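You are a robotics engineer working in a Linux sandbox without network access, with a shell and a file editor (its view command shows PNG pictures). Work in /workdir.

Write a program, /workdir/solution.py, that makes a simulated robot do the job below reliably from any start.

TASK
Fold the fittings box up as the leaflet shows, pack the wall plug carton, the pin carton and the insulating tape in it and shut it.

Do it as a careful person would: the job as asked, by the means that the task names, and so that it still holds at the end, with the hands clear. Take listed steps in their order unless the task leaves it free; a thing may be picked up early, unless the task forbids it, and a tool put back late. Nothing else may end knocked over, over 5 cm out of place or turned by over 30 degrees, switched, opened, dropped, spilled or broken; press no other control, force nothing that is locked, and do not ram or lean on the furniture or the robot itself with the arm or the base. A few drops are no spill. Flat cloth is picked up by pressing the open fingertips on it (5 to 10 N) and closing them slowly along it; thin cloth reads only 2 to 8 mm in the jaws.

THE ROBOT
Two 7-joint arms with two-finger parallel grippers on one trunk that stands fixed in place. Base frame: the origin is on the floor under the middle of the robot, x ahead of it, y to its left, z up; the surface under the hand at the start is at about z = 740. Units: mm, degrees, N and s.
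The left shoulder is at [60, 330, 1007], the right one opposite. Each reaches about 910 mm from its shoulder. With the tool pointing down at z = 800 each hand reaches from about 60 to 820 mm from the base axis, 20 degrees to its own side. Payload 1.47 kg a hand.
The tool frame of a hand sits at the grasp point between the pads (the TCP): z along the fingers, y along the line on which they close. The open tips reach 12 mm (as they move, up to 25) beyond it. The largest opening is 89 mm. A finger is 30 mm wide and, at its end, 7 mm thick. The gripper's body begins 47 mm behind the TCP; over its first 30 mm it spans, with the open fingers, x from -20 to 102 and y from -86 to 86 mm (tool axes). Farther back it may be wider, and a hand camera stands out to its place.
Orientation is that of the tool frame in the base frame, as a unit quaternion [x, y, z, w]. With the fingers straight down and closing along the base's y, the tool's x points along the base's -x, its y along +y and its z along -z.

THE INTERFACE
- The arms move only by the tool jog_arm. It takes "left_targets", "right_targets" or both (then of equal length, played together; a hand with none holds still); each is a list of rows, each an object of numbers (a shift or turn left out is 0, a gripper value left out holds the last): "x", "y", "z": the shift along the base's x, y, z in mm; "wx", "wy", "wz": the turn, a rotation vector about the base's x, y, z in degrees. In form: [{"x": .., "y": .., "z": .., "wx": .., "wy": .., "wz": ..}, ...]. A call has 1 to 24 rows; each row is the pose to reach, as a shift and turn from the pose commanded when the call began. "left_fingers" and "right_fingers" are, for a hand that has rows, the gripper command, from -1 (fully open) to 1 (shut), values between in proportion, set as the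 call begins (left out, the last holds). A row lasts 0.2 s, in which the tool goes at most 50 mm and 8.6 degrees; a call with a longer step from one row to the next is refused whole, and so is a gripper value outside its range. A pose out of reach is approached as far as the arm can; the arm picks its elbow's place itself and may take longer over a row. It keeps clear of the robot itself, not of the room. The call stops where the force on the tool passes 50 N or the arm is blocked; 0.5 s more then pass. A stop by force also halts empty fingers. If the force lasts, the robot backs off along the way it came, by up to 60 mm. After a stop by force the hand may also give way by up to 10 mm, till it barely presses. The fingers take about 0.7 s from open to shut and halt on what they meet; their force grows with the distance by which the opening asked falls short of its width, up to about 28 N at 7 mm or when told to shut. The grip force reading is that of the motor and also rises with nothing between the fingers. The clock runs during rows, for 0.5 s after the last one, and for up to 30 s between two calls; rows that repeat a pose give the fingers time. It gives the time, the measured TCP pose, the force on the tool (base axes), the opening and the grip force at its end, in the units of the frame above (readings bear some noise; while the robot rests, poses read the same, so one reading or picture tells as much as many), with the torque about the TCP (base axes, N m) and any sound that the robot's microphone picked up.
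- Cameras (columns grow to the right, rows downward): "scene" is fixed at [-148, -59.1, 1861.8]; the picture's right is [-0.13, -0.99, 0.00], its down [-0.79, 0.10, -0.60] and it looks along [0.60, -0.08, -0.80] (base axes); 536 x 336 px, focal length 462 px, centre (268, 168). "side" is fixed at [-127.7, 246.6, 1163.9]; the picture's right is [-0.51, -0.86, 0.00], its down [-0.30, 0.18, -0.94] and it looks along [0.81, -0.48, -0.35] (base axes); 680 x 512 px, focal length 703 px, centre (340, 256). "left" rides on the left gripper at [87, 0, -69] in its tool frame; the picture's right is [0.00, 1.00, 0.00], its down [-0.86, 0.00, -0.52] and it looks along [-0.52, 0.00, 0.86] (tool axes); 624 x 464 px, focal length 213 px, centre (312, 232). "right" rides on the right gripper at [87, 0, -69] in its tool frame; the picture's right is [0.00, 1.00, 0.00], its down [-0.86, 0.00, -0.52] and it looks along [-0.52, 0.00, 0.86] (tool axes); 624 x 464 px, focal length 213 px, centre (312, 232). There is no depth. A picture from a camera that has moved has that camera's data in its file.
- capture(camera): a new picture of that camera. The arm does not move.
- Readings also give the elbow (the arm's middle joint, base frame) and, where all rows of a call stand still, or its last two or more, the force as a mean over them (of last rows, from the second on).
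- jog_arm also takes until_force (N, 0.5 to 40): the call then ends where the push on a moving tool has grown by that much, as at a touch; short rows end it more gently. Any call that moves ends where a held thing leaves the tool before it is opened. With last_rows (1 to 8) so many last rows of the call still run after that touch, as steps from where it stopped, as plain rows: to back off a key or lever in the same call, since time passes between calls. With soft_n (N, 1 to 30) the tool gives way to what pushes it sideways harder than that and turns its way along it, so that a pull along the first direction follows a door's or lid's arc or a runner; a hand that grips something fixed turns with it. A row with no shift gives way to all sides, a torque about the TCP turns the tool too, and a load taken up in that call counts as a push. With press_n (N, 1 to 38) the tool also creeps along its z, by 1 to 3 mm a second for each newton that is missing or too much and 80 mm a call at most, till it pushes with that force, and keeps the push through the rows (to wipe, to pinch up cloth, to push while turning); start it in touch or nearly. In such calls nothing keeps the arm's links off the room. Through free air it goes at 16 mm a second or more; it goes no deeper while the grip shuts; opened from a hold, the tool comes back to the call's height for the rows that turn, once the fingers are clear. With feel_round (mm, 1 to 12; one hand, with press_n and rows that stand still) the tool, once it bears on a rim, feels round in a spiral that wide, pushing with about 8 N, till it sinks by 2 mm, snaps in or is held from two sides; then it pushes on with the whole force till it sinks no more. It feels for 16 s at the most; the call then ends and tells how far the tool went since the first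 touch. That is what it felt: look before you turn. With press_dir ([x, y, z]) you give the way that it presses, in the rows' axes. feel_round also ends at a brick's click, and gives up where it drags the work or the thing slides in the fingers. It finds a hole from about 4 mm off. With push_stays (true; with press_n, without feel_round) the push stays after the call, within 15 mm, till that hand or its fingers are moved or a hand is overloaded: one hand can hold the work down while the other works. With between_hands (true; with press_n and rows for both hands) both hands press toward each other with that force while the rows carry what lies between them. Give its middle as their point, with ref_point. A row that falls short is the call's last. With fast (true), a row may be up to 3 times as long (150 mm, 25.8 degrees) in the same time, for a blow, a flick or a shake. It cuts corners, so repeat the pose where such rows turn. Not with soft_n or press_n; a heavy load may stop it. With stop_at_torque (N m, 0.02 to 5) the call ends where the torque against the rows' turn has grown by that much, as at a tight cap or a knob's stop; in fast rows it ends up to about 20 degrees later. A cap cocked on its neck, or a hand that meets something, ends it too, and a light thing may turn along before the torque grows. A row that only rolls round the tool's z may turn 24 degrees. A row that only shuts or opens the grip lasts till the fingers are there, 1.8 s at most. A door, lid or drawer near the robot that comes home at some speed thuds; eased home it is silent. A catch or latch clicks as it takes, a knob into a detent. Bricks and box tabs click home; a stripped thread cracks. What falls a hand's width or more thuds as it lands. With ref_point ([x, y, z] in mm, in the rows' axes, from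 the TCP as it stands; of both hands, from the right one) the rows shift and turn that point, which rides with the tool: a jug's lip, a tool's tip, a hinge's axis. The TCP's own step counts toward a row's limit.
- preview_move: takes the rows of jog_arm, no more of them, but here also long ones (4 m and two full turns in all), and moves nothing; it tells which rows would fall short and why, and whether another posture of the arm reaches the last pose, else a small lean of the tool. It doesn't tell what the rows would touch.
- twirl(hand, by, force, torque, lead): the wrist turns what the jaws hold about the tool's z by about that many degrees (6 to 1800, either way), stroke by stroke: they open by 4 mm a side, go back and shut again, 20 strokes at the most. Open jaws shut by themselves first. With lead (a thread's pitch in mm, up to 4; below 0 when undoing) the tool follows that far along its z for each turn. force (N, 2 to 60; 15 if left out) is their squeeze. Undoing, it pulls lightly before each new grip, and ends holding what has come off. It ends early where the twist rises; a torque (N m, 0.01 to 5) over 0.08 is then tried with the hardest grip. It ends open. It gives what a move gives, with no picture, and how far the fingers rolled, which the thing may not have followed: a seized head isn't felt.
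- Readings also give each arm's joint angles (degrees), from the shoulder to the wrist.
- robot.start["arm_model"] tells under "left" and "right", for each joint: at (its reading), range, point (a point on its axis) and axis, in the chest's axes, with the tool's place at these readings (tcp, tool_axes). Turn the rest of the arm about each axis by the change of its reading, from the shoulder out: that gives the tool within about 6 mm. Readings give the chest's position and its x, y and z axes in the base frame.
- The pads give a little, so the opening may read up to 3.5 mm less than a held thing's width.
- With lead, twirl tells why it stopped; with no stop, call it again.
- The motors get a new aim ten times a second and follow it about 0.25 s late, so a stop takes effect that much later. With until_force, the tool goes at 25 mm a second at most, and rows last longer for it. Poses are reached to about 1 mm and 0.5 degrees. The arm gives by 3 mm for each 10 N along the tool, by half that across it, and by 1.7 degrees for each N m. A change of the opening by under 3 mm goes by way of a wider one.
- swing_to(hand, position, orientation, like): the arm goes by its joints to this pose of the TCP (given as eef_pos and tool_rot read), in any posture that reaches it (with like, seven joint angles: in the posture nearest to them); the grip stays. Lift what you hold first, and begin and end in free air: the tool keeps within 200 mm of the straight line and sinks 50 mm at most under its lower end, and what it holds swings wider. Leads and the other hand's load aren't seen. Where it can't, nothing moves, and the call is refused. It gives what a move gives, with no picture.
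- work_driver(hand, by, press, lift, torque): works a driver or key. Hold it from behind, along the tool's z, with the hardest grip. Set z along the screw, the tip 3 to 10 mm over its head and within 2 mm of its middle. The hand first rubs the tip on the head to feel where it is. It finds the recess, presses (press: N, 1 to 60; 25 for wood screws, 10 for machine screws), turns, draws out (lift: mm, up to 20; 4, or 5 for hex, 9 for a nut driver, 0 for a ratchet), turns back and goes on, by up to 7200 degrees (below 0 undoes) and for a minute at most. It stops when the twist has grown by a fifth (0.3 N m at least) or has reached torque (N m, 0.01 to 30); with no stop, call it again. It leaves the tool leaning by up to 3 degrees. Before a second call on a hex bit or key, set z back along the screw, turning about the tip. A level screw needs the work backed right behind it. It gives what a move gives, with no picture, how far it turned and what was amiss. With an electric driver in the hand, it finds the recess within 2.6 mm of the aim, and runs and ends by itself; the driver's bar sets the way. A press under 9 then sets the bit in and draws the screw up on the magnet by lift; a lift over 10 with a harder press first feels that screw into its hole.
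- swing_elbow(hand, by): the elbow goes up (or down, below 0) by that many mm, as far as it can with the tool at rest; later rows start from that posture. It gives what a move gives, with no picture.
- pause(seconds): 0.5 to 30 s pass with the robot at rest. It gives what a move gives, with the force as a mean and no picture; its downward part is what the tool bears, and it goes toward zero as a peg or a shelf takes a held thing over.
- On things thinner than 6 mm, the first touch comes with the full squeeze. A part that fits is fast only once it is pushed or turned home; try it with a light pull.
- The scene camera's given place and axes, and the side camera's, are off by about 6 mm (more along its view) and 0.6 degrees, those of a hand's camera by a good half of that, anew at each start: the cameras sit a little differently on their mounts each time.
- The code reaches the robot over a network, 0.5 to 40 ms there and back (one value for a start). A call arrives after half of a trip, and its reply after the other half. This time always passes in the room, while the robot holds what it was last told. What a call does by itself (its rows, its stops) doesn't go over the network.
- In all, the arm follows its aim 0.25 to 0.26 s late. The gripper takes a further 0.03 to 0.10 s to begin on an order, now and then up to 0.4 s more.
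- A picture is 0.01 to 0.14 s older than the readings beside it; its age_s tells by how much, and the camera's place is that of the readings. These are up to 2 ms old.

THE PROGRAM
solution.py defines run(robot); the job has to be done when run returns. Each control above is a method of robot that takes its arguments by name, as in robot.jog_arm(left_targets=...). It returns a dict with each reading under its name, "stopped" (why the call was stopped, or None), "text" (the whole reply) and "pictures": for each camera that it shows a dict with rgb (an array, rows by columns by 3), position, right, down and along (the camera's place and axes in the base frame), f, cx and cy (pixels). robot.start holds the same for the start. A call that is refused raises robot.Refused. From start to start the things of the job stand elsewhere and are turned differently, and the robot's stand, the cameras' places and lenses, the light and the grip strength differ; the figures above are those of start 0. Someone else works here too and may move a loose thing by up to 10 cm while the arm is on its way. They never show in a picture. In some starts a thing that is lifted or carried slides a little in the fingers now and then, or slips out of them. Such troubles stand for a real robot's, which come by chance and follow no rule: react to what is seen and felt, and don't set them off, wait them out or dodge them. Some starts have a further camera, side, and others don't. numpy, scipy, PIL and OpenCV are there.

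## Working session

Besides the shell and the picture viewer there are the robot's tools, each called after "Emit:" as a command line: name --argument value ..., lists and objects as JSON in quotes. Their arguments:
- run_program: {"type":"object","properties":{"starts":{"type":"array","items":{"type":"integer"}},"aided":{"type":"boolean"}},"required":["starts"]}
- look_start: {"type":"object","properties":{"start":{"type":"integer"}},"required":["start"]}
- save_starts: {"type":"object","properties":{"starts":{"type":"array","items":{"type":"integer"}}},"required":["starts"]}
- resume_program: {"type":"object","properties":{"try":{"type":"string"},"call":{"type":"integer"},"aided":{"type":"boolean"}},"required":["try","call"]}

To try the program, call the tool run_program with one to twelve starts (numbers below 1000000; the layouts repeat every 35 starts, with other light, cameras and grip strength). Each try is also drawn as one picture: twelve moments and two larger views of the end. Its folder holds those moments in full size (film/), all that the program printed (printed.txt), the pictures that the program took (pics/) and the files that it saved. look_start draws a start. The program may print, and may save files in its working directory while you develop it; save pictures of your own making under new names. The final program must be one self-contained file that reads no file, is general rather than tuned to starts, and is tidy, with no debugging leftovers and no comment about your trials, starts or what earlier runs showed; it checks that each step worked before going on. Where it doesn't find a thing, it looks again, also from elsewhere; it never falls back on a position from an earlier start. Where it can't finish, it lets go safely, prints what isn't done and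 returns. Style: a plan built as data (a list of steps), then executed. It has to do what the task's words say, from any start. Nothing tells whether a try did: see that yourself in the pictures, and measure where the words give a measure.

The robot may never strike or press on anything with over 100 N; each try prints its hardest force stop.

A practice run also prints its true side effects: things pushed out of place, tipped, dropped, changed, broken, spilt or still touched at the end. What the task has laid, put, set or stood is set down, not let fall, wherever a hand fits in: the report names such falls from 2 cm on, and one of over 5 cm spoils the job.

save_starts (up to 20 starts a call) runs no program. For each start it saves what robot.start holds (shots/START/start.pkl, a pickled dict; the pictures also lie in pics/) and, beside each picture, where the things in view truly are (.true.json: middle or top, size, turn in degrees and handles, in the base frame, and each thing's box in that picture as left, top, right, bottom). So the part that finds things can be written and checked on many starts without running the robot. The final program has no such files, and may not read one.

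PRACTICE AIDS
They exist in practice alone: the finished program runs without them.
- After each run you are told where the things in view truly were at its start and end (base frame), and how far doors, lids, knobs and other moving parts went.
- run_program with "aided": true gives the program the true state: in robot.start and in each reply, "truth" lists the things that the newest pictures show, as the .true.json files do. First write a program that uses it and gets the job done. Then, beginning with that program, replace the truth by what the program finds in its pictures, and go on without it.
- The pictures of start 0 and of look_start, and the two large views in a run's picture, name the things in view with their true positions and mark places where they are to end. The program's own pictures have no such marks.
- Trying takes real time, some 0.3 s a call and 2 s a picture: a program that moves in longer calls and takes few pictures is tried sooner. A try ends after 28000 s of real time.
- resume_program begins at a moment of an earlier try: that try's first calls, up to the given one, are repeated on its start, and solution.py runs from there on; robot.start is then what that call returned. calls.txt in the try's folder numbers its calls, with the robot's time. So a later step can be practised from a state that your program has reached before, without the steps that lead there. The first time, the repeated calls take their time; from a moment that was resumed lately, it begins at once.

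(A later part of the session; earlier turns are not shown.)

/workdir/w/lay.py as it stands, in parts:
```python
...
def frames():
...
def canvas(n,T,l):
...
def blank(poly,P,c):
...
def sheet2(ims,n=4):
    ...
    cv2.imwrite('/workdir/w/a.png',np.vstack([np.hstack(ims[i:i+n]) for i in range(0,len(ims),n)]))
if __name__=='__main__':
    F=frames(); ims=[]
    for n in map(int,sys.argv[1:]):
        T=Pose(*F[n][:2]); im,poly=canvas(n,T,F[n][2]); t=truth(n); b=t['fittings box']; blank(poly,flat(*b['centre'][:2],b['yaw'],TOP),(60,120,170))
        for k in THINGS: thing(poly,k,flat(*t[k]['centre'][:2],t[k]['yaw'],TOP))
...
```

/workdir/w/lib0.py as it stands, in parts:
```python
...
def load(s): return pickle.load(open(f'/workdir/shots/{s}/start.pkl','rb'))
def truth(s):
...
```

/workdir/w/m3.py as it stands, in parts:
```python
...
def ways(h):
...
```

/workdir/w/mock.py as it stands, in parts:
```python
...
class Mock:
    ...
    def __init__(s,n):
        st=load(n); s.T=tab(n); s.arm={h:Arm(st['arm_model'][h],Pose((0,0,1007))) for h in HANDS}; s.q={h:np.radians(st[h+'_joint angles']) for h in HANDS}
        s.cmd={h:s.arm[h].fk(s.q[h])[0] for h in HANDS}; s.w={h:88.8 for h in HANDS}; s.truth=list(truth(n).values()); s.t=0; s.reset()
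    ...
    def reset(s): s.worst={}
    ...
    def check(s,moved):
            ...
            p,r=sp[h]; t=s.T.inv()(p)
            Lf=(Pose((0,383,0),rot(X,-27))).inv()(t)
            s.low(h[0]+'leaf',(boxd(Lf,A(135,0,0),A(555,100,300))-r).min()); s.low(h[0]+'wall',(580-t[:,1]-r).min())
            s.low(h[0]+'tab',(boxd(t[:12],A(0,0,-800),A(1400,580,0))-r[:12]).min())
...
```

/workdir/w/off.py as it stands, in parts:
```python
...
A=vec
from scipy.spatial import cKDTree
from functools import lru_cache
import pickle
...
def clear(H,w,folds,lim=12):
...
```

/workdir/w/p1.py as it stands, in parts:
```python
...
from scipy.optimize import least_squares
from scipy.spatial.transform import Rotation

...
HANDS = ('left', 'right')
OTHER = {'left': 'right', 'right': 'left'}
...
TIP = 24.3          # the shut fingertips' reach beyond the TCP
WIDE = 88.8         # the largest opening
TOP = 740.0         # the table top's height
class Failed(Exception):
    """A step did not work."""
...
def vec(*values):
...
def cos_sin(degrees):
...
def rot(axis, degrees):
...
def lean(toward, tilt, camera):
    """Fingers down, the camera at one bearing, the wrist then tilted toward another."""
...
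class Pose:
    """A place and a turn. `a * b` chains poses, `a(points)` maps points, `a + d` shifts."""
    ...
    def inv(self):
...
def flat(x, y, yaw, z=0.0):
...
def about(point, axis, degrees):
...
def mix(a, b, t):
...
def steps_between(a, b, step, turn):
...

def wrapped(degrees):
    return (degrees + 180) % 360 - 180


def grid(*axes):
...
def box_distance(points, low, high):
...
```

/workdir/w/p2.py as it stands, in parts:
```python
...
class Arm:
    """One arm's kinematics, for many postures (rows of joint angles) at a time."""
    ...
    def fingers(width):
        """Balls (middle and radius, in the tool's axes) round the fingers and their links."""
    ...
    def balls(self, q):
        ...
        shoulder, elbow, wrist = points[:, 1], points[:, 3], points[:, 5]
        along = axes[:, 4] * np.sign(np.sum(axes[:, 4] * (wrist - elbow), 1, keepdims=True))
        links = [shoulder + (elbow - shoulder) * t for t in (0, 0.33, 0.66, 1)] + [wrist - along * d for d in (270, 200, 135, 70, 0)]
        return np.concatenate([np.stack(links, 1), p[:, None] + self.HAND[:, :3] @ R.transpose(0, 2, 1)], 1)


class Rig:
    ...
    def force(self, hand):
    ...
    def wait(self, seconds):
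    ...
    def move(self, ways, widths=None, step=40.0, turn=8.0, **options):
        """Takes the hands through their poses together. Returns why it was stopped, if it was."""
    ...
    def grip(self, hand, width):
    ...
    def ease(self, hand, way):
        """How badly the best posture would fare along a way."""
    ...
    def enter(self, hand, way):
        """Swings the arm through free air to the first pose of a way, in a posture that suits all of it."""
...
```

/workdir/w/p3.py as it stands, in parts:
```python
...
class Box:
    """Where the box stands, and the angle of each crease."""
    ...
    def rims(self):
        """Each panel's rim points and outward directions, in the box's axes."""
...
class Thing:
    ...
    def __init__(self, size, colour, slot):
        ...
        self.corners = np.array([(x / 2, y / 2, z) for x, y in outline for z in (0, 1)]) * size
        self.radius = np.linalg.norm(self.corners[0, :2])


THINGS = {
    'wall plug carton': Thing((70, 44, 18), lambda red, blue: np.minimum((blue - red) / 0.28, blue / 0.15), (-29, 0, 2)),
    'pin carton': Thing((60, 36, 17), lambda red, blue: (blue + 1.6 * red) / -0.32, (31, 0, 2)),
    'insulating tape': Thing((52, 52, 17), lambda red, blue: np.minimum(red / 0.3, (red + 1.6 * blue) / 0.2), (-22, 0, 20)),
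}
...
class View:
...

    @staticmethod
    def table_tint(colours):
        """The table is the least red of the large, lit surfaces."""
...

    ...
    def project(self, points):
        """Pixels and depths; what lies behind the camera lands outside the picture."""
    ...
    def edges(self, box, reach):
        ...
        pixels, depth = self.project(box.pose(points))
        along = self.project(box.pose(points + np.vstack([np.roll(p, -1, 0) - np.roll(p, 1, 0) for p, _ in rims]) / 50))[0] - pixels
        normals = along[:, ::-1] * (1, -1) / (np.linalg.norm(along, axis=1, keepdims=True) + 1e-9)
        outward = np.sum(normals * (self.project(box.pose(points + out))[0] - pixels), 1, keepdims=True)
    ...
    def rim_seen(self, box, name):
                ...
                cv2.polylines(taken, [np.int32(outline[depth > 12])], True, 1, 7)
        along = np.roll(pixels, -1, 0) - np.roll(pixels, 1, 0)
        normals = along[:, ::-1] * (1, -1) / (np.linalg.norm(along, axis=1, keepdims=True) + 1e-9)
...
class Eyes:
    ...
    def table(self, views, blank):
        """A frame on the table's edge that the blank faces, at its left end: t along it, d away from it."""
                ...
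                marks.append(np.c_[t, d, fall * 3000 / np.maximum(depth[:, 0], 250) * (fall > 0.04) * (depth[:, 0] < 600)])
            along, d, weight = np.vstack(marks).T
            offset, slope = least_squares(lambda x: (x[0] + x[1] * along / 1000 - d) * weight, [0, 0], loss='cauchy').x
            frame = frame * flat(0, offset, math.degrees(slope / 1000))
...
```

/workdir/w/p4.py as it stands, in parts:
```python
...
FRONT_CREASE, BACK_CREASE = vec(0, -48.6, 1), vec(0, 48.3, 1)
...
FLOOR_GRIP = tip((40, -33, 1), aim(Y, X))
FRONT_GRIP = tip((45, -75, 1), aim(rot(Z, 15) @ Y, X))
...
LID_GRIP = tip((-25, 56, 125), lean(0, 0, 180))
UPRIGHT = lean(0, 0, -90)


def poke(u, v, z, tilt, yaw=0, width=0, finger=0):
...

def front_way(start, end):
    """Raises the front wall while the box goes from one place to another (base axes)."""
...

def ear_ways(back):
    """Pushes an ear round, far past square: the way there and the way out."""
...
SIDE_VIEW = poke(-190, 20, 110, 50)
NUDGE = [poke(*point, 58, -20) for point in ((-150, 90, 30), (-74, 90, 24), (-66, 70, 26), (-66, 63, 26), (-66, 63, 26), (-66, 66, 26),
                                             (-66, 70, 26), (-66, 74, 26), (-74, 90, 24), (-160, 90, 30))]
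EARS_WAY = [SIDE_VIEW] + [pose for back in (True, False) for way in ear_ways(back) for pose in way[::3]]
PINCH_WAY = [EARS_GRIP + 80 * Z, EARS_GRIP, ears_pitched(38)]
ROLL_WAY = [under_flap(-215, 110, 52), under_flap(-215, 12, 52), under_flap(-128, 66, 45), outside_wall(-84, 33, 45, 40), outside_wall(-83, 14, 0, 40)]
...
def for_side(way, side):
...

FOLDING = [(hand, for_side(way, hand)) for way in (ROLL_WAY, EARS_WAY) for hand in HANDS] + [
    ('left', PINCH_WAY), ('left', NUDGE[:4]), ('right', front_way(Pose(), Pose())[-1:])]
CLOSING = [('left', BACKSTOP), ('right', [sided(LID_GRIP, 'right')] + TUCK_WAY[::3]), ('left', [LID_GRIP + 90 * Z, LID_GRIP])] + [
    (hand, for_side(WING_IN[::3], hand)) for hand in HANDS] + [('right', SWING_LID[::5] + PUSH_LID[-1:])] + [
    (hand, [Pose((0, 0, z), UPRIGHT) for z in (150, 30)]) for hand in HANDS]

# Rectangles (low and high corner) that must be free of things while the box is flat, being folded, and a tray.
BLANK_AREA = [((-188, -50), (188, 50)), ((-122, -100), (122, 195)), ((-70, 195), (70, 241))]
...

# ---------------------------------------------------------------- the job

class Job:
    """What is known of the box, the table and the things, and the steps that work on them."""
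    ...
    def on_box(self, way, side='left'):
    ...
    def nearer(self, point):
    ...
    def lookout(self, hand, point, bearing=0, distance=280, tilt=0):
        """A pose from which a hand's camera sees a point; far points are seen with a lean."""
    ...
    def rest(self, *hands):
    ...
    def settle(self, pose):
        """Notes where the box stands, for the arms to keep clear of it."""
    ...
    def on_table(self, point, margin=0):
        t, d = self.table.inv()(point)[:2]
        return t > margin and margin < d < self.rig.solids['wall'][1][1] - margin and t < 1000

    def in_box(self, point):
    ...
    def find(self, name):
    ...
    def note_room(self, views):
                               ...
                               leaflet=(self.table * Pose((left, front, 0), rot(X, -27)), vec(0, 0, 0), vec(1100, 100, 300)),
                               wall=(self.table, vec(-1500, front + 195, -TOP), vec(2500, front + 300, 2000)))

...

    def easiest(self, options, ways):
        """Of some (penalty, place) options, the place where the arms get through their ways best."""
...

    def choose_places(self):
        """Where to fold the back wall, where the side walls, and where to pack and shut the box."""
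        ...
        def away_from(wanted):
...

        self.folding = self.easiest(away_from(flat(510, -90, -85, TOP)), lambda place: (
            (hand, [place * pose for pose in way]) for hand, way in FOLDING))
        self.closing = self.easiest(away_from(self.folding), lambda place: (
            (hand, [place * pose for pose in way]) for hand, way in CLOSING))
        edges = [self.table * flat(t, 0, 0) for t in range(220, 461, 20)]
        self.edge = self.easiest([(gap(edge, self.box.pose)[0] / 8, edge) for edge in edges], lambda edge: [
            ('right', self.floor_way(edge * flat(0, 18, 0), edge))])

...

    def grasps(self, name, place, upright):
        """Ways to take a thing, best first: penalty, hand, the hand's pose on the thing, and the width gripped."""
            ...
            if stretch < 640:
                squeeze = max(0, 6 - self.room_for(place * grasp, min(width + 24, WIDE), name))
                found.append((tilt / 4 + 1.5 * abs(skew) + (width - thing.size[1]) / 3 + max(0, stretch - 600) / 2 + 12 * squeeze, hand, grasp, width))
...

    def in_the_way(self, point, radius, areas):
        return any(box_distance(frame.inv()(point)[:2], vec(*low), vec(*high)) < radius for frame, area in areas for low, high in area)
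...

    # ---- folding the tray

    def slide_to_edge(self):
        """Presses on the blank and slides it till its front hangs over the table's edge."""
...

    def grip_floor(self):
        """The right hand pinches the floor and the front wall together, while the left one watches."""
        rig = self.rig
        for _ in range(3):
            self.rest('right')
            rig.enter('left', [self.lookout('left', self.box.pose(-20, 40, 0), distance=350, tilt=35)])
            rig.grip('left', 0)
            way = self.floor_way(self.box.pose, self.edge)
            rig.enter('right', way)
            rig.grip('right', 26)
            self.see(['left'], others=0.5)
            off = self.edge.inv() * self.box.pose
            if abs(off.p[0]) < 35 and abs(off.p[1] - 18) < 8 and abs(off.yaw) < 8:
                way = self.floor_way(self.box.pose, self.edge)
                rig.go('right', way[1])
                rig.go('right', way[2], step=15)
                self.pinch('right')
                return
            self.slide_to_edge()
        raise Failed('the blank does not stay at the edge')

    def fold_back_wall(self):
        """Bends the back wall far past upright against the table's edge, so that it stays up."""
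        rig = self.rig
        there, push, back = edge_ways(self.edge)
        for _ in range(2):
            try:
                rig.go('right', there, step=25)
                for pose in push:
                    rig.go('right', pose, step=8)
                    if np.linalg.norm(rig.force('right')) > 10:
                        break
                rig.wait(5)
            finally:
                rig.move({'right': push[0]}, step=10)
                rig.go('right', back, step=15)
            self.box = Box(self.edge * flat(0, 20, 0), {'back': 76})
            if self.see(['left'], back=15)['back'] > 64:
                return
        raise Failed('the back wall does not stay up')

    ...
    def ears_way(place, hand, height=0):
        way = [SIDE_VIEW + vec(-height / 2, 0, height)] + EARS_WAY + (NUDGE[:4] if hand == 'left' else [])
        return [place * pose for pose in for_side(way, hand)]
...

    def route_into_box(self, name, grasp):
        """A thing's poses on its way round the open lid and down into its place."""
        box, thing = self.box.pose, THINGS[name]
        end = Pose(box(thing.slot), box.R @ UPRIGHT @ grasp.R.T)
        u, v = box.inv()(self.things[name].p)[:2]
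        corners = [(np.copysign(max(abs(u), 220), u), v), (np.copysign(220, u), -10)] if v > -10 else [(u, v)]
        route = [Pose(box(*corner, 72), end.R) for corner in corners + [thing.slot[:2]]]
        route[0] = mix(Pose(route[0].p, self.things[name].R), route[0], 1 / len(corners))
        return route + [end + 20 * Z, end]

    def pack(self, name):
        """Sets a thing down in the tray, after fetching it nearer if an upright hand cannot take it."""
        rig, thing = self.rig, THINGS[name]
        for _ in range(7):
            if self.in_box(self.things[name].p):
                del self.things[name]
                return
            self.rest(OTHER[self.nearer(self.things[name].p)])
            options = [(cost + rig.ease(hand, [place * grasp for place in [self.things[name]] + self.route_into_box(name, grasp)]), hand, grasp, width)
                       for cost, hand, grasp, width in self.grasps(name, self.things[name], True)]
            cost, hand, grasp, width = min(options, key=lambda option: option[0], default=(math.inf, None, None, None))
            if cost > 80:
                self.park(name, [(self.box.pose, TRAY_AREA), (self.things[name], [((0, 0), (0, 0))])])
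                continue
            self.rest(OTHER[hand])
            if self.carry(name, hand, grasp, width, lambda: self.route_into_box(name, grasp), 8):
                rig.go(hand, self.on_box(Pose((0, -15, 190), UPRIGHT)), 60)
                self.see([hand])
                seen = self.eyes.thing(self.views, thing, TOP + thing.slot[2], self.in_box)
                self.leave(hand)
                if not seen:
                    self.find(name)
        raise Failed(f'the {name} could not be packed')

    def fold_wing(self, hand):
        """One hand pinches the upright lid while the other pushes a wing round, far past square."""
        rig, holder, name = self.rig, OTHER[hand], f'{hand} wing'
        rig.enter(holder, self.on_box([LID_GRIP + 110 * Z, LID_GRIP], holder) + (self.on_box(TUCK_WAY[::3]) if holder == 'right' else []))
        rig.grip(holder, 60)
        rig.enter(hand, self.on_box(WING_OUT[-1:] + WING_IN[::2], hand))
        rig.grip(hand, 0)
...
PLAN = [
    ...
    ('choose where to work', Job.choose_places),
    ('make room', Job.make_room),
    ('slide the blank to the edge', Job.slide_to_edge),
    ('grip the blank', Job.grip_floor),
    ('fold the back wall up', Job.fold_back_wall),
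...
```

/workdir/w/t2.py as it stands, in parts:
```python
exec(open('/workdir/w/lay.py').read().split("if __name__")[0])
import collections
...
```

View /workdir/w/a.png

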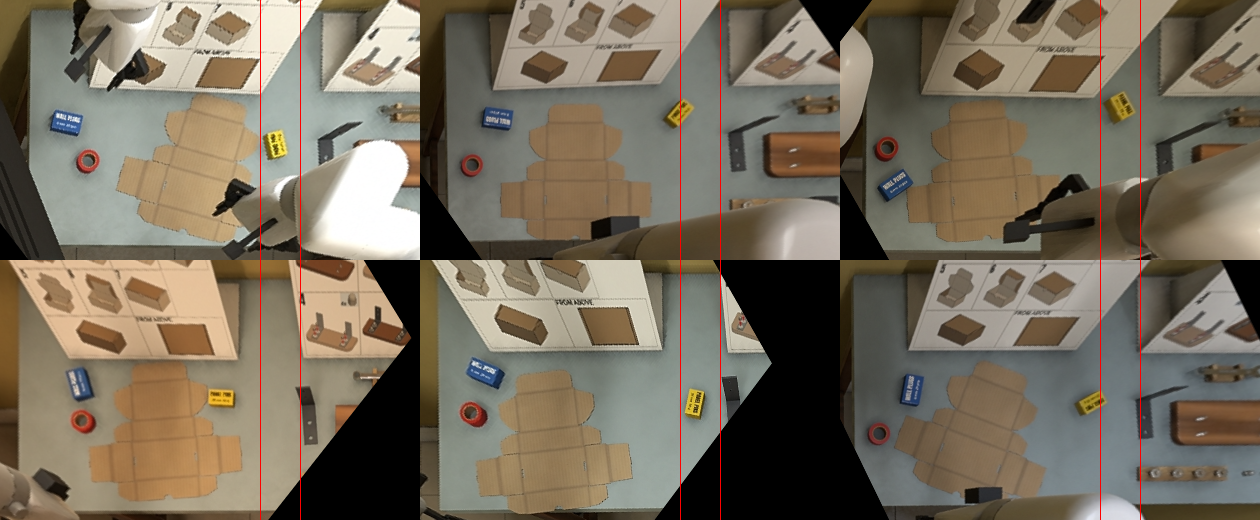

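```bash
cd /workdir/w && cp p4.py p4_043.py && python3 - <<'EOF'
s=open('p1.py').read()
s=s.replace('''def wrapped(degrees):''','''def along(way, step=25, turn=8):
    """A way's poses with enough others between them."""
    return [mix(a, b, k / n) for a, b in zip(way, way[1:]) for n in [steps_between(a, b, step, turn)] for k in range(n)] + way[-1:]


def wrapped(degrees):''')
s=s.rstrip('\n')+'''


def room_between(balls, solid):
    """The least gap between some balls (middle and radius) and a block (pose, low corner, high corner)."""
    pose, low, high = solid
    return (box_distance(pose.inv()(balls[:, :3]), low, high) - balls[:, 3]).min()
'''
open('p1.py','w').write(s)

s=open('p3.py').read()
s=s.replace('''        self.radius = np.linalg.norm(self.corners[0, :2])
''','''        self.radius = np.linalg.norm(self.corners[0, :2])

    def solid(self, place):
        return place, self.corners.min(0), self.corners.max(0)
''')
s=s.replace("along = self.project(box.pose(points + np.vstack","onward = self.project(box.pose(points + np.vstack").replace("along = np.roll(pixels, -1, 0)","onward = np.roll(pixels, -1, 0)").replace("normals = along[:, ::-1] * (1, -1) / (np.linalg.norm(along, axis=1","normals = onward[:, ::-1] * (1, -1) / (np.linalg.norm(onward, axis=1")
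s=s.replace("along, d, weight = np.vstack(marks).T","place, d, weight = np.vstack(marks).T").replace("x[1] * along / 1000","x[1] * place / 1000")
open('p3.py','w').write(s)
s=open('p2.py').read()
s=s.replace("along = axes[:, 4]","forearm = axes[:, 4]").replace("wrist - along * d","wrist - forearm * d")
open('p2.py','w').write(s)

s=open('p4.py').read()
def rep(a,b,n=1):
    global s
    assert s.count(a)>=1,a
    s=s.replace(a,b)
def cut(a,b,new):
    global s
    i=s.index(a); j=s.index(b,i); s=s[:i]+new+s[j:]
rep("UPRIGHT = lean(0, 0, -90)\n","UPRIGHT = lean(0, 0, -90)\nPITCH = 20          # a hand that takes flat card slopes by this much, which keeps its wrist above the robot's base\n")
cut("def front_way(","def ear_ways(",'''def under_card(grip):
    """A sloping hand whose open fingers lie above and below flat card, without lifting it."""
    return about(grip(0, 0, TIP), X, -PITCH) * grip + Z


def front_way(start, end):
    """Raises the front wall while the box goes from one place to another (base axes)."""
    return [mix(start, end, t) * about(FRONT_CREASE, X, -PITCH - (90 - PITCH) * t) * FRONT_GRIP for t in np.linspace(0, 1, 9)]


def floor_way(blank):
    """Comes up to the overhanging blank, reaches in over its front wall and lifts its floor (base axes)."""
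    reach = under_card(FLOOR_GRIP)
    return [blank * pose for pose in (reach + vec(0, -85, 100), reach + vec(0, -85, 0), reach, about(BACK_CREASE, X, -PITCH) * FLOOR_GRIP)]


def edge_ways(edge):
    """Folds the back wall against the table's edge (base axes): the way there, the last push, the way back."""
    def held(pitch, d, z):
        return edge * Pose((0, d, z), rot(X, -pitch)) * Pose(-BACK_CREASE) * FLOOR_GRIP

    def sunk(pitch, angle, off=0):
        c, s = cos_sin(angle)
        return held(pitch, -43 * c - s - off, c - 43 * s)

    there = [held(PITCH, 55, 2), held(28, 30, 1), held(45, -10, 1), held(60, -40, 1)] + [sunk(60, a) for a in (20, 40, 60, 76)]
    back = [sunk(45, 82, 7), sunk(30, 82, 12), held(25, -27, 13), held(PITCH, 68, 13), held(PITCH, 68, 1)]
    return there, [sunk(60, a) for a in (82, 86, 90, 94, 98)], back


''')
rep("EARS_WAY = [SIDE_VIEW] + [pose for back in (True, False) for way in ear_ways(back) for pose in way[::3]]","EARS_WAY = [SIDE_VIEW] + [pose for back in (True, False) for way in ear_ways(back) for pose in way]")
rep("for way in (ROLL_WAY, EARS_WAY) for hand in HANDS]","for way in (ROLL_WAY, EARS_WAY[::3]) for hand in HANDS]")
rep("+ EARS_WAY + (NUDGE","+ EARS_WAY[::3] + (NUDGE")
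cut("# Rectangles (low","# ---------------------------------------------------------------- the job",'''LOW_WAYS = [for_side(way, hand) for way in (ROLL_WAY[:3], EARS_WAY) for hand in HANDS] + [NUDGE, PINCH_WAY]


def hand_balls(pose, width=0):
    balls = np.vstack([Arm.fingers(width), Arm.HAND[:-1]])
    return np.c_[pose(balls[:, :3]), balls[:, 3]]


def card_balls(way, folds):
    """Points all over the card, all along its way."""
    points = np.vstack([part for rim, _ in Box(Pose(), folds).rims() for part in (rim[::2], (rim[::4] + rim.mean(0)) / 2)])
    return np.vstack([np.c_[pose(points), np.zeros(len(points))] for pose in along(way, 25, 5)])


''')
rep("""                               wall=(self.table,""","""                               others=(self.table, vec(695, 0, 0), vec(1500, 600, 110)),
                               wall=(self.table,""")
rep("and t < 1000","and t < 780")
cut("    def easiest(","    def choose_places",'''    def easiest(self, options, ways, count=200):
        """Of the best few (penalty, choice) options, the choice with which the arms get through their ways best."""
        best, winner = math.inf, None
        for cost, choice in sorted(options, key=lambda option: option[0])[:count]:
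            for hand, way in ways(choice):
                if cost >= best:
                    break
                cost += self.rig.ease(hand, way)
            if cost < best:
                best, winner = cost, choice
        return best, winner

''')
rep("""for hand, way in FOLDING))""","""for hand, way in FOLDING))[1]""")
rep("""for hand, way in CLOSING))""","""for hand, way in CLOSING))[1]""")
cut("""            ('right', self.floor_way(edge * flat""","    def grasps(",'''            ('right', self.edge_way(edge * flat(0, 18, 0), edge))])[1]

    def edge_way(self, blank, edge):
        """All that the right hand does from coming up to the blank until it holds the front wall upright."""
        there, _, back = edge_ways(edge)
        return floor_way(blank) + there[1::2] + back[1:] + front_way(edge * flat(0, 20, 0), self.folding)[::2]

    # ---- moving things

    def room_for(self, balls, name):
        """The least gap between some balls and what stands on the table, one thing aside."""
        solids = [solid for key, solid in self.rig.solids.items() if key != 'table'] + list(self.rig.card.values())
        solids += [THINGS[key].solid(place) for key, place in self.things.items() if key != name]
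        return min(room_between(balls, solid) for solid in solids)

''')
rep("self.room_for(place * grasp, min(width + 24, WIDE), name))","self.room_for(hand_balls(place * grasp, min(width + 24, WIDE)), name))")
cut("    def in_the_way(","    # ---- folding the tray",'''    def parkings(self, name, hand, grasp, width, spots, dislike):
        """Some (penalty, route) options for setting a thing down at one of some spots."""
        start, shoulder, options = self.things[name], self.rig.arm[hand].shoulder, []
        reach = np.linalg.norm((spots - shoulder)[:, :2], axis=1)
        costs = np.linalg.norm(spots - start.p, axis=1) / 25 + np.clip(np.abs(reach - 480) - 130, 0, 60) / 3
        for cost, spot, turn in ((costs[i], spots[i], turn) for i in np.argsort(costs)[:60] for turn in (0, -45, 45)):
            swung = math.degrees(np.angle(complex(*(spot - shoulder)[:2]) / complex(*(start.p - shoulder)[:2])))
            end = flat(*spot[:2], start.yaw + swung + turn, TOP)
            route = [mix(start, end, t) + 35 * Z for t in (0.2, 0.4, 0.6, 0.8, 1)] + [end]
            room = self.room_for(np.vstack([hand_balls(place * grasp, width + 24) for place in route]), name)
            if room > 8 and np.linalg.norm((end * grasp)(0, 0, -247) - shoulder) < 635:
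                options.append((cost + abs(turn) / 15 + max(0, 30 - room) / 2 + dislike(end), route))
        return options

    def park(self, name, busy, dislike):
        """Moves a thing to a free spot clear of some balls. `dislike` gives a penalty for each place."""
        thing = THINGS[name]
        spots = self.table(grid(np.arange(50, 641, 20), np.arange(50, 561, 20), [0]).reshape(-1, 3))
        spots = np.array([spot for spot in spots if self.room_for(vec(*spot, thing.radius)[None], name) > 25
                          and (np.linalg.norm(busy[:, :3] - spot - 10 * Z, axis=1) - busy[:, 3]).min() > thing.radius + 12]).reshape(-1, 3)
        start = self.things[name]
        takes = sorted(((cost + self.rig.ease(hand, [self.hover(start * grasp), start * grasp]) / 2, hand, grasp, width)
                        for cost, hand, grasp, width in self.grasps(name, start, False)[:14]), key=lambda take: take[0])
        options = []
        for cost, hand, grasp, width in takes[:4]:
            extra, route = self.easiest(self.parkings(name, hand, grasp, width, spots, dislike), lambda route: [
                (hand, [self.hover(start * grasp), start * grasp, route[-1] * grasp])], 8)
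            options.append((cost + extra, hand, grasp, width, route))
        cost, hand, grasp, width, route = min(options, key=lambda option: option[0], default=(math.inf,) * 5)
        if cost > 400:
            raise Failed(f'there is no room to put the {name} aside')
        self.rest(OTHER[hand])
        if self.carry(name, hand, grasp, width, lambda: route, 20):
            self.rig.go(hand, self.hover(route[-1] * grasp) + 110 * Z)

    def awkward(self, name, place, upright):
        return min([grasp[0] for grasp in self.grasps(name, place, upright)], default=100)

    def make_room(self, for_folding):
        """Puts aside what lies on the blank or in its way to the edge; later, what is in the way of the folding."""
        goal = self.edge * flat(0, 18, 0)
        busy = card_balls([self.box.pose, goal], {})
        later = np.vstack([card_balls([goal, self.folding, self.closing], {'back': 70})]
                          + [hand_balls(self.folding * pose) for way in LOW_WAYS for pose in along(way)])
        later = later[later[:, 2] - later[:, 3] < TOP + 35]
        if for_folding:
            busy = np.vstack([busy, later])
        for _ in range(9):
            names = [name for name, place in self.things.items() if room_between(busy, THINGS[name].solid(place)) < 10]
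            if not names:
                return
            name = min(names, key=lambda name: self.awkward(name, self.things[name], False))
            self.park(name, busy, lambda place: min(self.awkward(name, place, True), 20) + 25 * (room_between(later, THINGS[name].solid(place)) < 12))
        raise Failed('things stay in the way')

''')
cut("    def grip_floor(","    @staticmethod\n    def ears_way",'''    def grip_floor(self):
        """The right hand pinches the floor and the front wall together, while the left one watches."""
        rig = self.rig
        for _ in range(3):
            self.rest('right')
            rig.enter('left', [self.lookout('left', self.box.pose(-20, 40, 0), distance=350, tilt=35)])
            rig.grip('left', 0)
            rig.enter('right', self.edge_way(self.box.pose, self.edge))
            rig.grip('right', 44)
            self.see(['left'], others=0.5)
            off = self.edge.inv() * self.box.pose
            if abs(off.p[0]) < 35 and abs(off.p[1] - 18) < 8 and abs(off.yaw) < 8:
                way = floor_way(self.box.pose)
                rig.go('right', way[1])
                rig.go('right', way[2:], step=15)
                self.pinch('right')
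                return
            self.slide_to_edge()
        raise Failed('the blank does not stay at the edge')

    def fold_back_wall(self):
        """Bends the back wall far past upright against the table's edge, so that it stays up."""
        rig = self.rig
        there, push, back = edge_ways(self.edge)
        for again in (True, False):
            try:
                rig.go('right', there, step=25)
                for pose in push:
                    rig.go('right', pose, step=8)
                    if np.linalg.norm(rig.force('right')) > 10:
                        break
                rig.wait(5)
            finally:
                rig.move({'right': push[0]}, step=10)
                rig.go('right', back, step=15)
            self.box = Box(self.edge * flat(0, 20, 0), {'back': 76})
            rig.grip('right', 44)
            rig.go('right', self.on_box([under_card(FLOOR_GRIP), under_card(FRONT_GRIP)]), step=15)
            if self.see(['left'], back=15)['back'] > 64:
                return
            if again:
                rig.go('right', floor_way(self.box.pose)[2:], step=15)
                self.pinch('right')
        raise Failed('the back wall does not stay up')

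    def raise_front_wall(self):
        """The right hand takes the front wall alone, turns it upright and keeps hold of it."""
        way = front_way(self.box.pose, self.folding)
        self.rig.go('right', way[0], step=15)
        self.pinch('right')
        self.rig.enter('left', self.ears_way(self.folding, 'left', 130))
        self.rig.go('right', way[1:])
        self.box.folds.update(front=88, back=71)
        self.settle(self.folding)
        if not self.holds_card('right'):
            raise Failed('the front wall slipped out')

''')
cut("    def route_into_box(","    def fold_wing(",'''    def route_into_box(self, name, grasp):
        """A thing's poses on its way round the open lid and down into its place."""
        box, thing = self.box.pose, THINGS[name]
        end = Pose(box(thing.slot), box.R @ UPRIGHT @ grasp.R.T)
        u, v = box.inv()(self.things[name].p)[:2]
        corners = [(np.copysign(max(abs(u), 230), u), v), (np.copysign(230, u), -10)] if v > -60 else [(u, v)]
        route = [Pose(box(*corner, 72), end.R) for corner in corners + [thing.slot[:2]]]
        route[0] = mix(Pose(route[0].p, self.things[name].R), route[0], 1 / len(corners))
        return route + [end + 20 * Z, end]

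    def pack(self, name):
        """Sets a thing down in the tray, after fetching it nearer if an upright hand cannot take it."""
        rig, thing = self.rig, THINGS[name]
        for attempt in range(8):
            start = self.things[name]
            if self.in_box(start.p):
                del self.things[name]
                return
            self.rest(OTHER[self.nearer(start.p)])
            options = []
            for cost, hand, grasp, width in self.grasps(name, start, True):
                way = [place * grasp for place in [start, start + 72 * Z] + self.route_into_box(name, grasp)]
                room = self.room_for(np.vstack([hand_balls(pose, width) for pose in along(way[1:-3])]), name)
                options.append((cost + 6 * max(0, 10 - room), (hand, grasp, width, way)))
            cost, choice = self.easiest(options, lambda choice: [(choice[0], choice[3])])
            if cost > 80 + 40 * attempt:
                self.park(name, vec(*start.p, 0)[None], lambda place: 3 * self.awkward(name, place, True))
                continue
            hand, grasp, width, _ = choice
            self.rest(OTHER[hand])
            if self.carry(name, hand, grasp, width, lambda: self.route_into_box(name, grasp), 8):
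                rig.go(hand, self.on_box(Pose((0, -15, 190), UPRIGHT)), 60)
                self.see([hand])
                seen = self.eyes.thing(self.views, thing, TOP + thing.slot[2], self.in_box)
                self.leave(hand)
                if not seen:
                    self.find(name)
        raise Failed(f'the {name} could not be packed')

''')
rep("""    ('make room', Job.make_room),
    ('slide the blank to the edge', Job.slide_to_edge),
""","""    ("clear the blank's way", Job.make_room, False),
    ('slide the blank to the edge', Job.slide_to_edge),
    ('make room for folding', Job.make_room, True),
""")
open('p4.py','w').write(s)
EOF
cat > m4.py <<'EOF'
# kinematic mock of the whole job with perfect sight: m4.py N.. [-v] [-n new places] [-q skip folding]
exec(open('/workdir/w/lay.py').read().split("if __name__")[0])
F=frames()
class MockJob(Job):
    def survey(s):
        T=Pose(*F[s.n][:2]); s.M.T=T; t=truth(s.n); b=t['fittings box']; s.box=Box(flat(*b['centre'][:2],b['yaw'],TOP)); s.eyes.table=lambda *a:T; s.eyes.stand=lambda *a:F[s.n][2]; s.note_room(None); s.M.L=F[s.n][2]
        for k in THINGS: s.things[k]=flat(*t[k]['centre'][:2],t[k]['yaw'],TOP)
        s.rest('left')
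        for hand in ('right','left'):
            for how in ((-65,310),(65,240)): s.rig.enter(hand,[s.lookout(hand,s.box.pose(0,40,0),*how)])
            s.rest(hand)
        s.eyes.view=lambda *a:None; s.eyes.folded=lambda *a:True
        s.eyes.thing=lambda v,th,z,w:s.things[[k for k in THINGS if THINGS[k] is th][0]]
    def choose_places(s):
        f=f'/workdir/w/cache/{s.n}.pkl'
        if '-n' in sys.argv or not os.path.exists(f): super().choose_places(); pickle.dump([(p.p,p.R) for p in (s.folding,s.closing,s.edge)]+[s.costs],open(f,'wb'))
        *P,s.costs=pickle.load(open(f,'rb')); s.folding,s.closing,s.edge=[Pose(*p) for p in P]
    def easiest(s,*a):
        r=super().easiest(*a)
        if s.step=='choose_places': s.costs=getattr(s,'costs',[])+[round(r[0])]
        return r
    def see(s,hands=HANDS,**k):
        if s.step=='slide_to_edge':
            s.k=getattr(s,'k',0)+1
            if s.k>1: s.box.pose=s.edge*flat(0,18,0)
        s.settle(s.box.pose); return s.box.folds
    def holds_card(s,*a): return True
    def carry(s,name,hand,grasp,width,route,play):
        a=s.things[name]; s.rig.hold=width; r=super().carry(name,hand,grasp,width,route,play); s.rig.hold=None
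        tilt=math.degrees(math.acos(-grasp.R[2,2])); s.moves.append((name,s.things[name]))
        if play>10 or VERB: OUT.append(f"[{name[:3]} {hand[0]}{round(tilt)} w{width} "+'>'.join('%d,%d'%tuple(s.table.inv()(p.p)[:2].round()) for p in (a,s.things[name]))+']')
        return r
class MockRig(Rig):
    hold=None
    def width(s,h): return max(s.hold or 0,super().width(h))
    def call(s,c,**a): s.clicks+=1; return super().call(c,**a)
    def best_posture(s,h,way):
        q,c=super().best_posture(h,way)
        if c[0]>75: OUT.append(f'P{h[0]}{round(c[0])}'+(str(np.round(np.degrees(q[0])).astype(int)) if VERB else ''))
        return q,c
def report(s,i):
    lim={'arms':10,'leaf':12,'wall':20,'tab':5,'base':8,'reach':8,'dq':-45,'swingz':20}
    bad=' '.join(f'{k}={round(v)}' for k,v in s.worst.items() if v<lim.get(k,lim.get(k[1:],5))); s.reset()
    if bad or OUT or VERB: LINE.append(f'<{i}> '+' '.join(OUT+[bad])+(' '+' '.join(str(np.round(np.degrees(s.q[h])).astype(int)) for h in HANDS)+'\n' if VERB else ''))
    OUT.clear()
VERB='-v' in sys.argv; Rig0=Rig; Rig=MockRig; OUT=[]; os.makedirs('/workdir/w/cache',exist_ok=True)
if __name__=='__main__':
  for n in [int(a) for a in sys.argv[1:] if a[0]!='-']:
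    M=Mock(n); j=MockJob(M); j.n=n; j.M=M; j.moves=[]; t0=time.time(); LINE=[]
    for i,(title,f,*a) in enumerate(PLAN):
        j.step=f.__name__
        try: getattr(j,f.__name__)(*a)
        except Failed as e: OUT.append(f'FAILED {e}'); report(M,i); break
        if j.step=='choose_places': LINE.append(f'#{n} W {j.folding.p[0]:.0f},{j.folding.p[1]:.0f},{j.folding.yaw:.0f} C {j.closing.p[0]:.0f},{j.closing.p[1]:.0f},{j.closing.yaw:.0f} e{j.table.inv()(j.edge.p)[0]:.0f} {j.costs}')
        report(M,i)
    print(*LINE,f'sim {M.t:.0f} cpu {time.time()-t0:.0f}',flush=True)
EOF
sed -i 's/Lf=(Pose((0,383,0)/Lf=(Pose((0,s.L[1],0)/; s/boxd(Lf,A(135,0,0),A(555,100,300))/boxd(Lf,A(s.L[0],0,0),A(s.L[0]+420,100,300))/; s/st=load(n); s.T=tab(n);/st=load(n); s.T=tab(n); s.L=(135,383);/' mock.py
python3 - <<'EOF'
import pickle,numpy as np,math
F=pickle.load(open('/workdir/w/frames.pkl','rb'))
print(*[f"{n}:{p[0]:.0f},{p[1]:.0f},{math.degrees(math.atan2(R[1,0],R[0,0])):.0f} L{l[0]:.0f},{l[1]:.0f}" for n,(p,R,l) in F.items()],sep=' | ')
EOF
export OMP_NUM_THREADS=1; (python3 m4.py 0 2 > o1.txt 2>&1 &  python3 m4.py 5 11 > o2.txt 2>&1; wait); cat o1.txt o2.txt
```

```text
0:206,-17,-45 L155,395 | 1:291,-14,-46 L170,380 | 2:477,344,-90 L125,400 | 3:481,429,-91 L125,395 | 4:245,10,-45 L150,400 | 5:259,16,-45 L155,380 | 6:278,-22,-45 L150,400 | 7:243,17,-46 L145,395 | 8:248,9,-45 L135,405 | 9:258,16,-45 L135,395 | 10:291,-19,-45 L165,390 | 11:250,-56,-46 L140,400 | 12:212,-23,-45 L125,400 | 13:265,144,0 L135,375 | 14:210,-20,-45 L130,395 | 15:207,-23,-45 L120,395 | 16:244,14,-46 L150,400 | 17:279,48,-45 L145,395 | 18:240,4,-45 L155,390 | 19:251,-57,-45 L150,400 | 20:479,229,-91 L130,405 | 21:479,336,-90 L155,415 | 22:256,12,-45 L140,380 | 23:242,9,-45 L150,410 | 24:222,-28,-45 L135,395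 | 25:252,-52,-45 L130,400 | 26:291,-88,-45 L140,385 | 27:247,8,-45 L155,385 | 28:236,16,-45 L165,405 | 29:249,17,-45 L125,400 | 30:260,-56,-45 L110,380 | 31:283,51,-45 L160,390 | 32:255,14,-45 L125,385 | 33:250,-50,-45 L140,395 | 34:212,-17,-45 L140,405
#0 W 480,-60,-70 C 420,-90,-70 e420 [25, 19, 25] <2> [pin r42 w60 606,245>250,270]  <4> [wal l0 w44 96,297>50,450] FAILED there is no room to put the insulating tape aside  sim 67 cpu 48
#2 W 540,180,-90 C 540,30,-90 e260 [91, 35, 167] <4> [ins l25 w52 69,195>110,210]  <5> Pr256 FAILED the right arm finds no way to its work lbase=-57 sim 51 cpu 48
#5 W 510,-90,-70 C 450,-60,-70 e340 [19, 23, 24] <2> [ins l0 w52 100,155>50,370] [pin r42 w36 498,268>90,170] rdq=-58 <4> [wal l0 w44 86,271>50,470] FAILED there is no room to put the pin carton aside  sim 86 cpu 45
#11 W 510,-90,-70 C 450,-90,-70 e320 [19, 20, 20] <4> [wal l25 w44 122,329>50,450] FAILED there is no room to put the insulating tape aside  sim 49 cpu 45
```

```bash
cd /workdir/w && cat > t2.py <<'EOF'
exec(open('/workdir/w/m4.py').read().split("if __name__=='__main__':\n  for n")[0].replace('.split("if __name__")[0]','.split("if __na"+"me__")[0]'))
ims=[]
for n in (0,5,11,2):
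    M=Mock(n); j=MockJob(M); j.n=n; j.M=M; j.step=''; j.survey(); j.choose_places(); im,poly=canvas(n,j.table,F[n][2]); goal=j.edge*flat(0,18,0)
    def discs(B,c):
        B=B[B[:,2]-B[:,3]<TOP+20]
        for b in B:
            q=j.table.inv()(b[:3]); cv2.circle(im,(int((q[0]+230)*S),int(300-(q[1]+230)*S)),int(S*math.sqrt(b[3]**2-max(0,b[2]-TOP-20)**2)),c,-1)
    discs(card_balls([goal,j.folding,j.closing],{'back':70}),(150,200,230))
    for way,c in zip(LOW_WAYS,[(200,200,0)]*2+[(200,0,200)]*2+[(0,200,0),(100,100,100)]): discs(np.vstack([hand_balls(j.folding*p) for p in along(way)]),c)
    blank(poly,goal,(60,120,170))
    for k in THINGS: thing(poly,k,j.things[k])
    ims.append(im)
sheet2(ims)
EOF
OMP_NUM_THREADS=1 python3 t2.py
```

```text
(no output)
```

View /workdir/w/a.png

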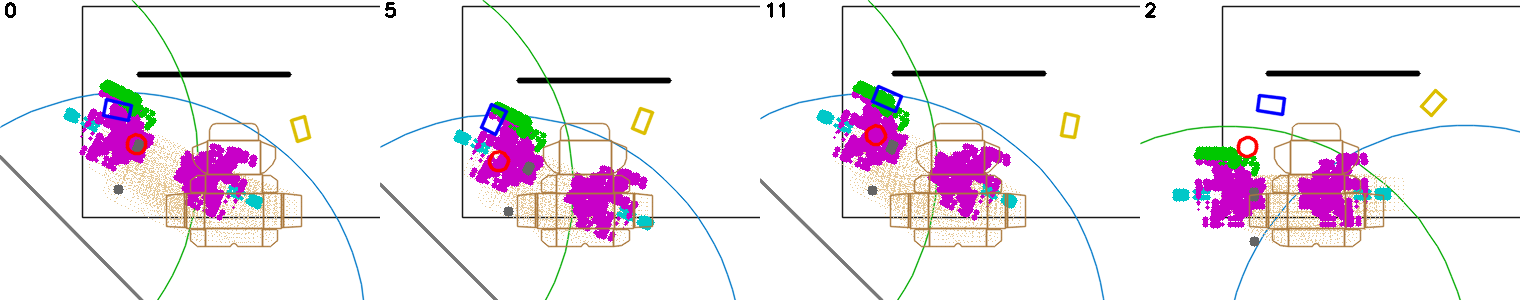

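```bash
cd /workdir/w && cat > ed.py <<'EOF'
class Ed:
    def __init__(s,f): s.f='/workdir/w/'+f; s.s=open(s.f).read()
    def rep(s,a,b):
        assert a in s.s, a
        s.s=s.s.replace(a,b); return s
    def cut(s,a,b,new):
        i=s.s.index(a); j=s.s.index(b,i); s.s=s.s[:i]+new+s.s[j:]; return s
    def save(s): open(s.f,'w').write(s.s)
EOF
python3 - <<'EOF'
from ed import Ed
e=Ed('p4.py')
e.cut("LOW_WAYS = [","def hand_balls","\n")
e.rep('''# ---------------------------------------------------------------- the job
''','''def lowest(balls, table):
    return balls[balls[:, 2] - balls[:, 3] < table + 32]


LOW_WAYS = [for_side(way, hand) for way in (ROLL_WAY[:3], EARS_WAY) for hand in HANDS] + [NUDGE, PINCH_WAY]
HANDS_SWEEP = lowest(np.vstack([hand_balls(pose) for way in LOW_WAYS for pose in along(way)]), 0)


# ---------------------------------------------------------------- the job
''')
e.rep('''        self.folding = self.easiest(away_from(flat(510, -90, -85, TOP)), lambda place: (
''','''        def hindrance(place):
            rooms = [room_between(HANDS_SWEEP[::3], THINGS[name].solid(place.inv() * spot)) for name, spot in self.things.items()]
            return 15 * np.sum(np.array(rooms) < 14) + max(0, self.table.inv()(place(-250, 145, 0))[1] - front + 90) / 4

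        self.folding = self.easiest([(cost + hindrance(place), place) for cost, place in away_from(flat(490, -70, -78, TOP))], lambda place: (
''')
e.cut("    def parkings(","    def park(",'''    def parkings(self, name, hand, grasp, width, busy, dislike):
        """Some (penalty, route) options for setting a thing down where it is clear of some balls."""
        thing, start, shoulder, options = THINGS[name], self.things[name], self.rig.arm[hand].shoulder, []
        spots = self.table(grid(np.arange(45, 641, 15), np.arange(45, 561, 15), [0]).reshape(-1, 3))
        reach = np.linalg.norm((spots - shoulder)[:, :2], axis=1)
        costs = np.linalg.norm(spots - start.p, axis=1) / 25 + np.clip(np.abs(reach - 480) - 130, 0, 60) / 4
        near = cKDTree(busy[:, :2]).query(spots[:, :2])[0] < thing.size[1] / 2 + 12
        for i, turn in itertools.product([i for i in np.argsort(costs) if not near[i] and reach[i] < 900], (0, -30, 30, -60, 60, -90, 90)):
            swung = math.degrees(np.angle(complex(*(spots[i] - shoulder)[:2]) / complex(*(start.p - shoulder)[:2])))
            end = flat(*spots[i, :2], start.yaw + swung + turn, TOP)
            if np.linalg.norm((end * grasp)(0, 0, -247) - shoulder) > 635:
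                continue
            room = self.room_for(np.vstack([hand_balls(end * grasp, width + 24), np.c_[end(thing.corners), 0 * thing.corners[:, 0] + 5]]), name)
            if room > 8 and room_between(busy, thing.solid(end)) > 13:
                route = [mix(start, end, t) + 35 * Z for t in (0.2, 0.4, 0.6, 0.8, 1)] + [end]
                if self.room_for(np.vstack([hand_balls(place * grasp, width) for place in route]), name) > 8:
                    options.append((costs[i] + abs(turn) / 15 + max(0, 30 - room) / 2 + dislike(end), route))
            if len(options) >= 80:
                break
        return options

''')
e.cut("        thing = THINGS[name]\n        spots = self.table(grid(np.arange(50","        start = self.things[name]\n        takes","")
e.rep("self.parkings(name, hand, grasp, width, spots, dislike)","self.parkings(name, hand, grasp, width, busy, dislike)")
e.cut("        later = np.vstack([card_balls([goal","        if for_folding",'''        later = np.vstack([lowest(card_balls([goal, self.folding, self.closing], {'back': 70}), TOP),
                           np.c_[self.folding(HANDS_SWEEP[:, :3]), HANDS_SWEEP[:, 3]]])
''')
e.save()
Ed('p1.py').rep("from scipy.spatial.transform","from scipy.spatial import cKDTree\nfrom scipy.spatial.transform").save()
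EOF
cat > mall.sh <<'EOF'
#!/bin/bash
# mall.sh "flags" N..   (two processes)
cd /workdir/w; export OMP_NUM_THREADS=1 OPENBLAS_NUM_THREADS=1; f=$1; shift
printf '%s\n' "$@" | xargs -P2 -I{} python3 m4.py {} $f 2>&1
EOF
chmod +x mall.sh; ./mall.sh -n 0 5 8 11 26 30
```

```text
#5 W 480,-90,-70 C 450,-60,-70 e340 [58, 20, 26] <2> [ins l0 w52 100,155>90,150] [pin r42 w36 498,268>570,45]  <4> [wal l0 w44 86,271>60,360] [ins l0 w52 90,150>195,300]  <11> Pr91 arms=10 <13> Pl98 arms=10 <14> rJ7=2 sim 418 cpu 45
#0 W 450,-150,-70 C 450,-150,-70 e420 [60, 18, 21] <2> [pin r42 w60 606,245>240,270]  <4> [wal l0 w44 96,297>75,345] [ins l0 w52 149,203>165,330]  <11> rJ7=4 <12> rJ7=4 <14> rJ7=2 <16> [pin l0 w36 240,270>120,225] [pin l0 w36 120,225>90,210]  sim 421 cpu 51
#8 W 450,-60,-70 C 450,-60,-70 e380 [44, 15, 23] <2> [pin r55 w36 553,317>585,270]  <4> [ins l0 w52 56,270>45,360]  <11> rJ7=2 <12> rJ7=3 <14> rJ7=0 <15> [wal l0 w44 182,296>135,285] Pl335 FAILED the left arm finds no way to its work  sim 237 cpu 37
#11 W 450,-150,-70 C 450,-120,-70 e300 [43, 17, 18] <4> [ins l0 w52 92,228>45,390]  <9> Pl127  <11> Pr113 rJ7=3 <12> rJ7=3 <14> rJ7=0 <16> [pin r55 w36 631,254>510,60]  sim 383 cpu 39
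#26 W 450,-150,-60 C 450,-120,-70 e380 [33, 21, 18] <2> [pin r55 w60 510,267>540,240]  <9> Pl82  <11> Pr137  <13> Pl92  <14> rJ7=0 <15> [wal l25 w44 160,303>90,285] Pl485 FAILED the left arm finds no way to its work  sim 222 cpu 33
#30 W 450,-150,-60 C 450,-120,-70 e300 [63, 21, 19] <2> [ins l0 w52 152,230>135,285]  <4> [wal l0 w44 56,116>45,315]  <9> Pl82  <11> Pr138  <13> Pl93  <14> rJ7=0 <16> [pin r55 w36 617,243>480,75]  sim 402 cpu 47
```

```bash
cd /workdir/w && sed -i 's/exec(open(.\/workdir\/w\/lay.py.).read().split("if __name__")\[0\])/exec(open("\/workdir\/w\/lay.py").read().split("if __na"+"me__")[0])/' m4.py && cat > m5.py <<'EOF'
# margins of the folding steps over W: m5.py N x,x y,y yaw,yaw
exec(open('/workdir/w/m4.py').read().split("if __name__")[0])
import copy
n=int(sys.argv[1]); xs,ys,yaws=[[int(v) for v in a.lstrip('=').split(',')] for a in sys.argv[2:5]]
class R2(MockRig):
    def best_posture(s,h,way):
        q,c=Rig0.best_posture(s,h,way); COST.append(c[0]); return q,c
Rig=R2; COST=[]
for yaw in yaws:
  for x in xs:
    row=[]
    for y in ys:
        M=Mock(n); j=MockJob(M); j.n=n; j.M=M; j.moves=[]; j.step=''; T=Pose(*F[n][:2]); M.T=T; M.L=F[n][2]; j.eyes.table=lambda *a:T; j.eyes.stand=lambda *a:F[n][2]; j.eyes.folded=lambda *a:True
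        W=flat(x,y,yaw,TOP); j.box=Box(W,{'back':76}); j.note_room(None); j.folding=j.closing=W; t,d=T.inv()(W.p)[:2]
        if d<45 or t<60: row.append(' '*27); continue
        try:
            j.rest(*HANDS); j.edge=T*flat(np.clip(t+100,260,400),0,0); j.box.pose=j.edge*flat(0,20,0)
            if n in (2,3,20,21): j.edge=T*flat(t,0,0); j.box.pose=j.edge*flat(0,20,0)
            j.rig.enter('right',j.edge_way(j.box.pose,j.edge)); j.rig.go('right',j.edge_way(j.box.pose,j.edge)[:-5]); COST.clear(); M.reset()
            for title,f,*a in PLAN[7:15]: getattr(j,f.__name__)(*a)
            w=M.worst; g=lambda *k:min([v for q,v in w.items() if any(x in q for x in k)],default=15)
            row.append(f"{max(COST):3.0f} a{g('arms'):3.0f} J{g('J'):2.0f} r{min(g('leaf','wall','base'),99):3.0f} e{g('reach'):3.0f} {'M' if g('MISS')<0 else ' '}|")
        except Failed as e: row.append(f'{str(e)[:25]:26s}|')
    print(yaw,x,*row,flush=True)
EOF
export OMP_NUM_THREADS=1 OPENBLAS_NUM_THREADS=1; (python3 m5.py 27 420,450,480,510 =-120,-90,-60,-30,0 =-90,-70 > o1.txt 2>&1 & python3 m5.py 27 420,450,480,510 =-120,-90,-60,-30,0 =-80,-100 > o2.txt 2>&1; wait); echo "y= -120 -90 -60 -30 0"; cat o1.txt o2.txt
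```

```text
y= -120 -90 -60 -30 0
-90 420                              96 a 14 J 0 r 32 e152  |  76 a 29 J 6 r 37 e159  | 164 a  1 J 8 r 44 e 70  | 145 a  0 J 3 r 23 e 71  |
-90 450  99 a 19 J 2 r 14 e118  | 110 a 10 J 6 r 13 e125  | 193 a  1 J 9 r 13 e 36  | 176 a  0 J 9 r 21 e 40  | 151 a  3 J 4 r  2 e 41  |
-90 480 218 a 19 J 1 r-15 e 93  | the right arm finds no wa | the left arm finds no way | 188 a  2 J 8 r -4 e 10  | 239 a  4 J11 r-19 e 10  |
-90 510 the left arm finds no way | the left arm finds no way | the left arm finds no way | the left arm finds no way | the left arm finds no way |
-70 420                              85 a 16 J 1 r  5 e 87  |  72 a 15 J 0 r-17 e 92  |  70 a 18 J 0 r-12 e 92  | 106 a  8 J 1 r  4 e 95  |
-70 450  69 a 22 J 1 r 17 e 56  |  69 a 18 J 1 r 27 e 60  |  69 a 19 J 0 r 16 e 62  |  70 a 19 J 1 r 20 e 64  | 107 a 11 J 4 r 31 e 65  |
-70 480  67 a 18 J 4 r 47 e 27  |  71 a 19 J 3 r 46 e 31  |  71 a 23 J 0 r 46 e 34  |  69 a 17 J 5 r 52 e 35  | 155 a 15 J 3 r 55 e 35  |
-70 510  67 a 21 J 4 r 59 e  0  |  67 a 19 J 5 r 57 e  4  |  68 a 19 J 4 r 48 e  6  |  70 a 23 J 2 r 45 e  8  |  70 a 17 J 7 r 33 e  8  |
-80 420                              81 a 22 J 0 r 61 e137  |  71 a 17 J 3 r 66 e141  |  75 a 17 J 4 r 71 e144  | 106 a  5 J 6 r 55 e149  |
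-80 450  70 a 18 J 0 r 64 e102  | the right arm finds no wa |  78 a 12 J 9 r 68 e114  | the right arm finds no wa | the right arm fell short  |
-80 480  71 a 21 J 1 r 37 e 75  |  71 a 15 J 4 r 34 e 80  | 132 a 13 J 0 r 40 e 58  | 118 a  7 J 1 r 33 e 92  |  99 a 12 J 3 r 12 e 90  |
-80 510 the left arm finds no way | 141 a 19 J 3 r  6 e 53  | 106 a 18 J 4 r 13 e 57  |  87 a 17 J 6 r  9 e 60  | 167 a 12 J 4 r -9 e 62  |
-100 420                             237 a 29 J 1 r-13 e107  | 217 a  4 J 0 r -9 e112  | 197 a  0 J 0 r -5 e117  | 172 a  8 J 0 r  3 e103  |
-100 450 the left arm finds no way | the left arm finds no way | the left arm finds no way | the left arm finds no way | the left arm finds no way |
-100 480 the left arm finds no way | the left arm finds no way | the left arm finds no way | the left arm finds no way | the left arm finds no way |
-100 510 the left arm finds no way | the left arm finds no way | the left arm finds no way | the left arm finds no way | the left arm finds no way |
```

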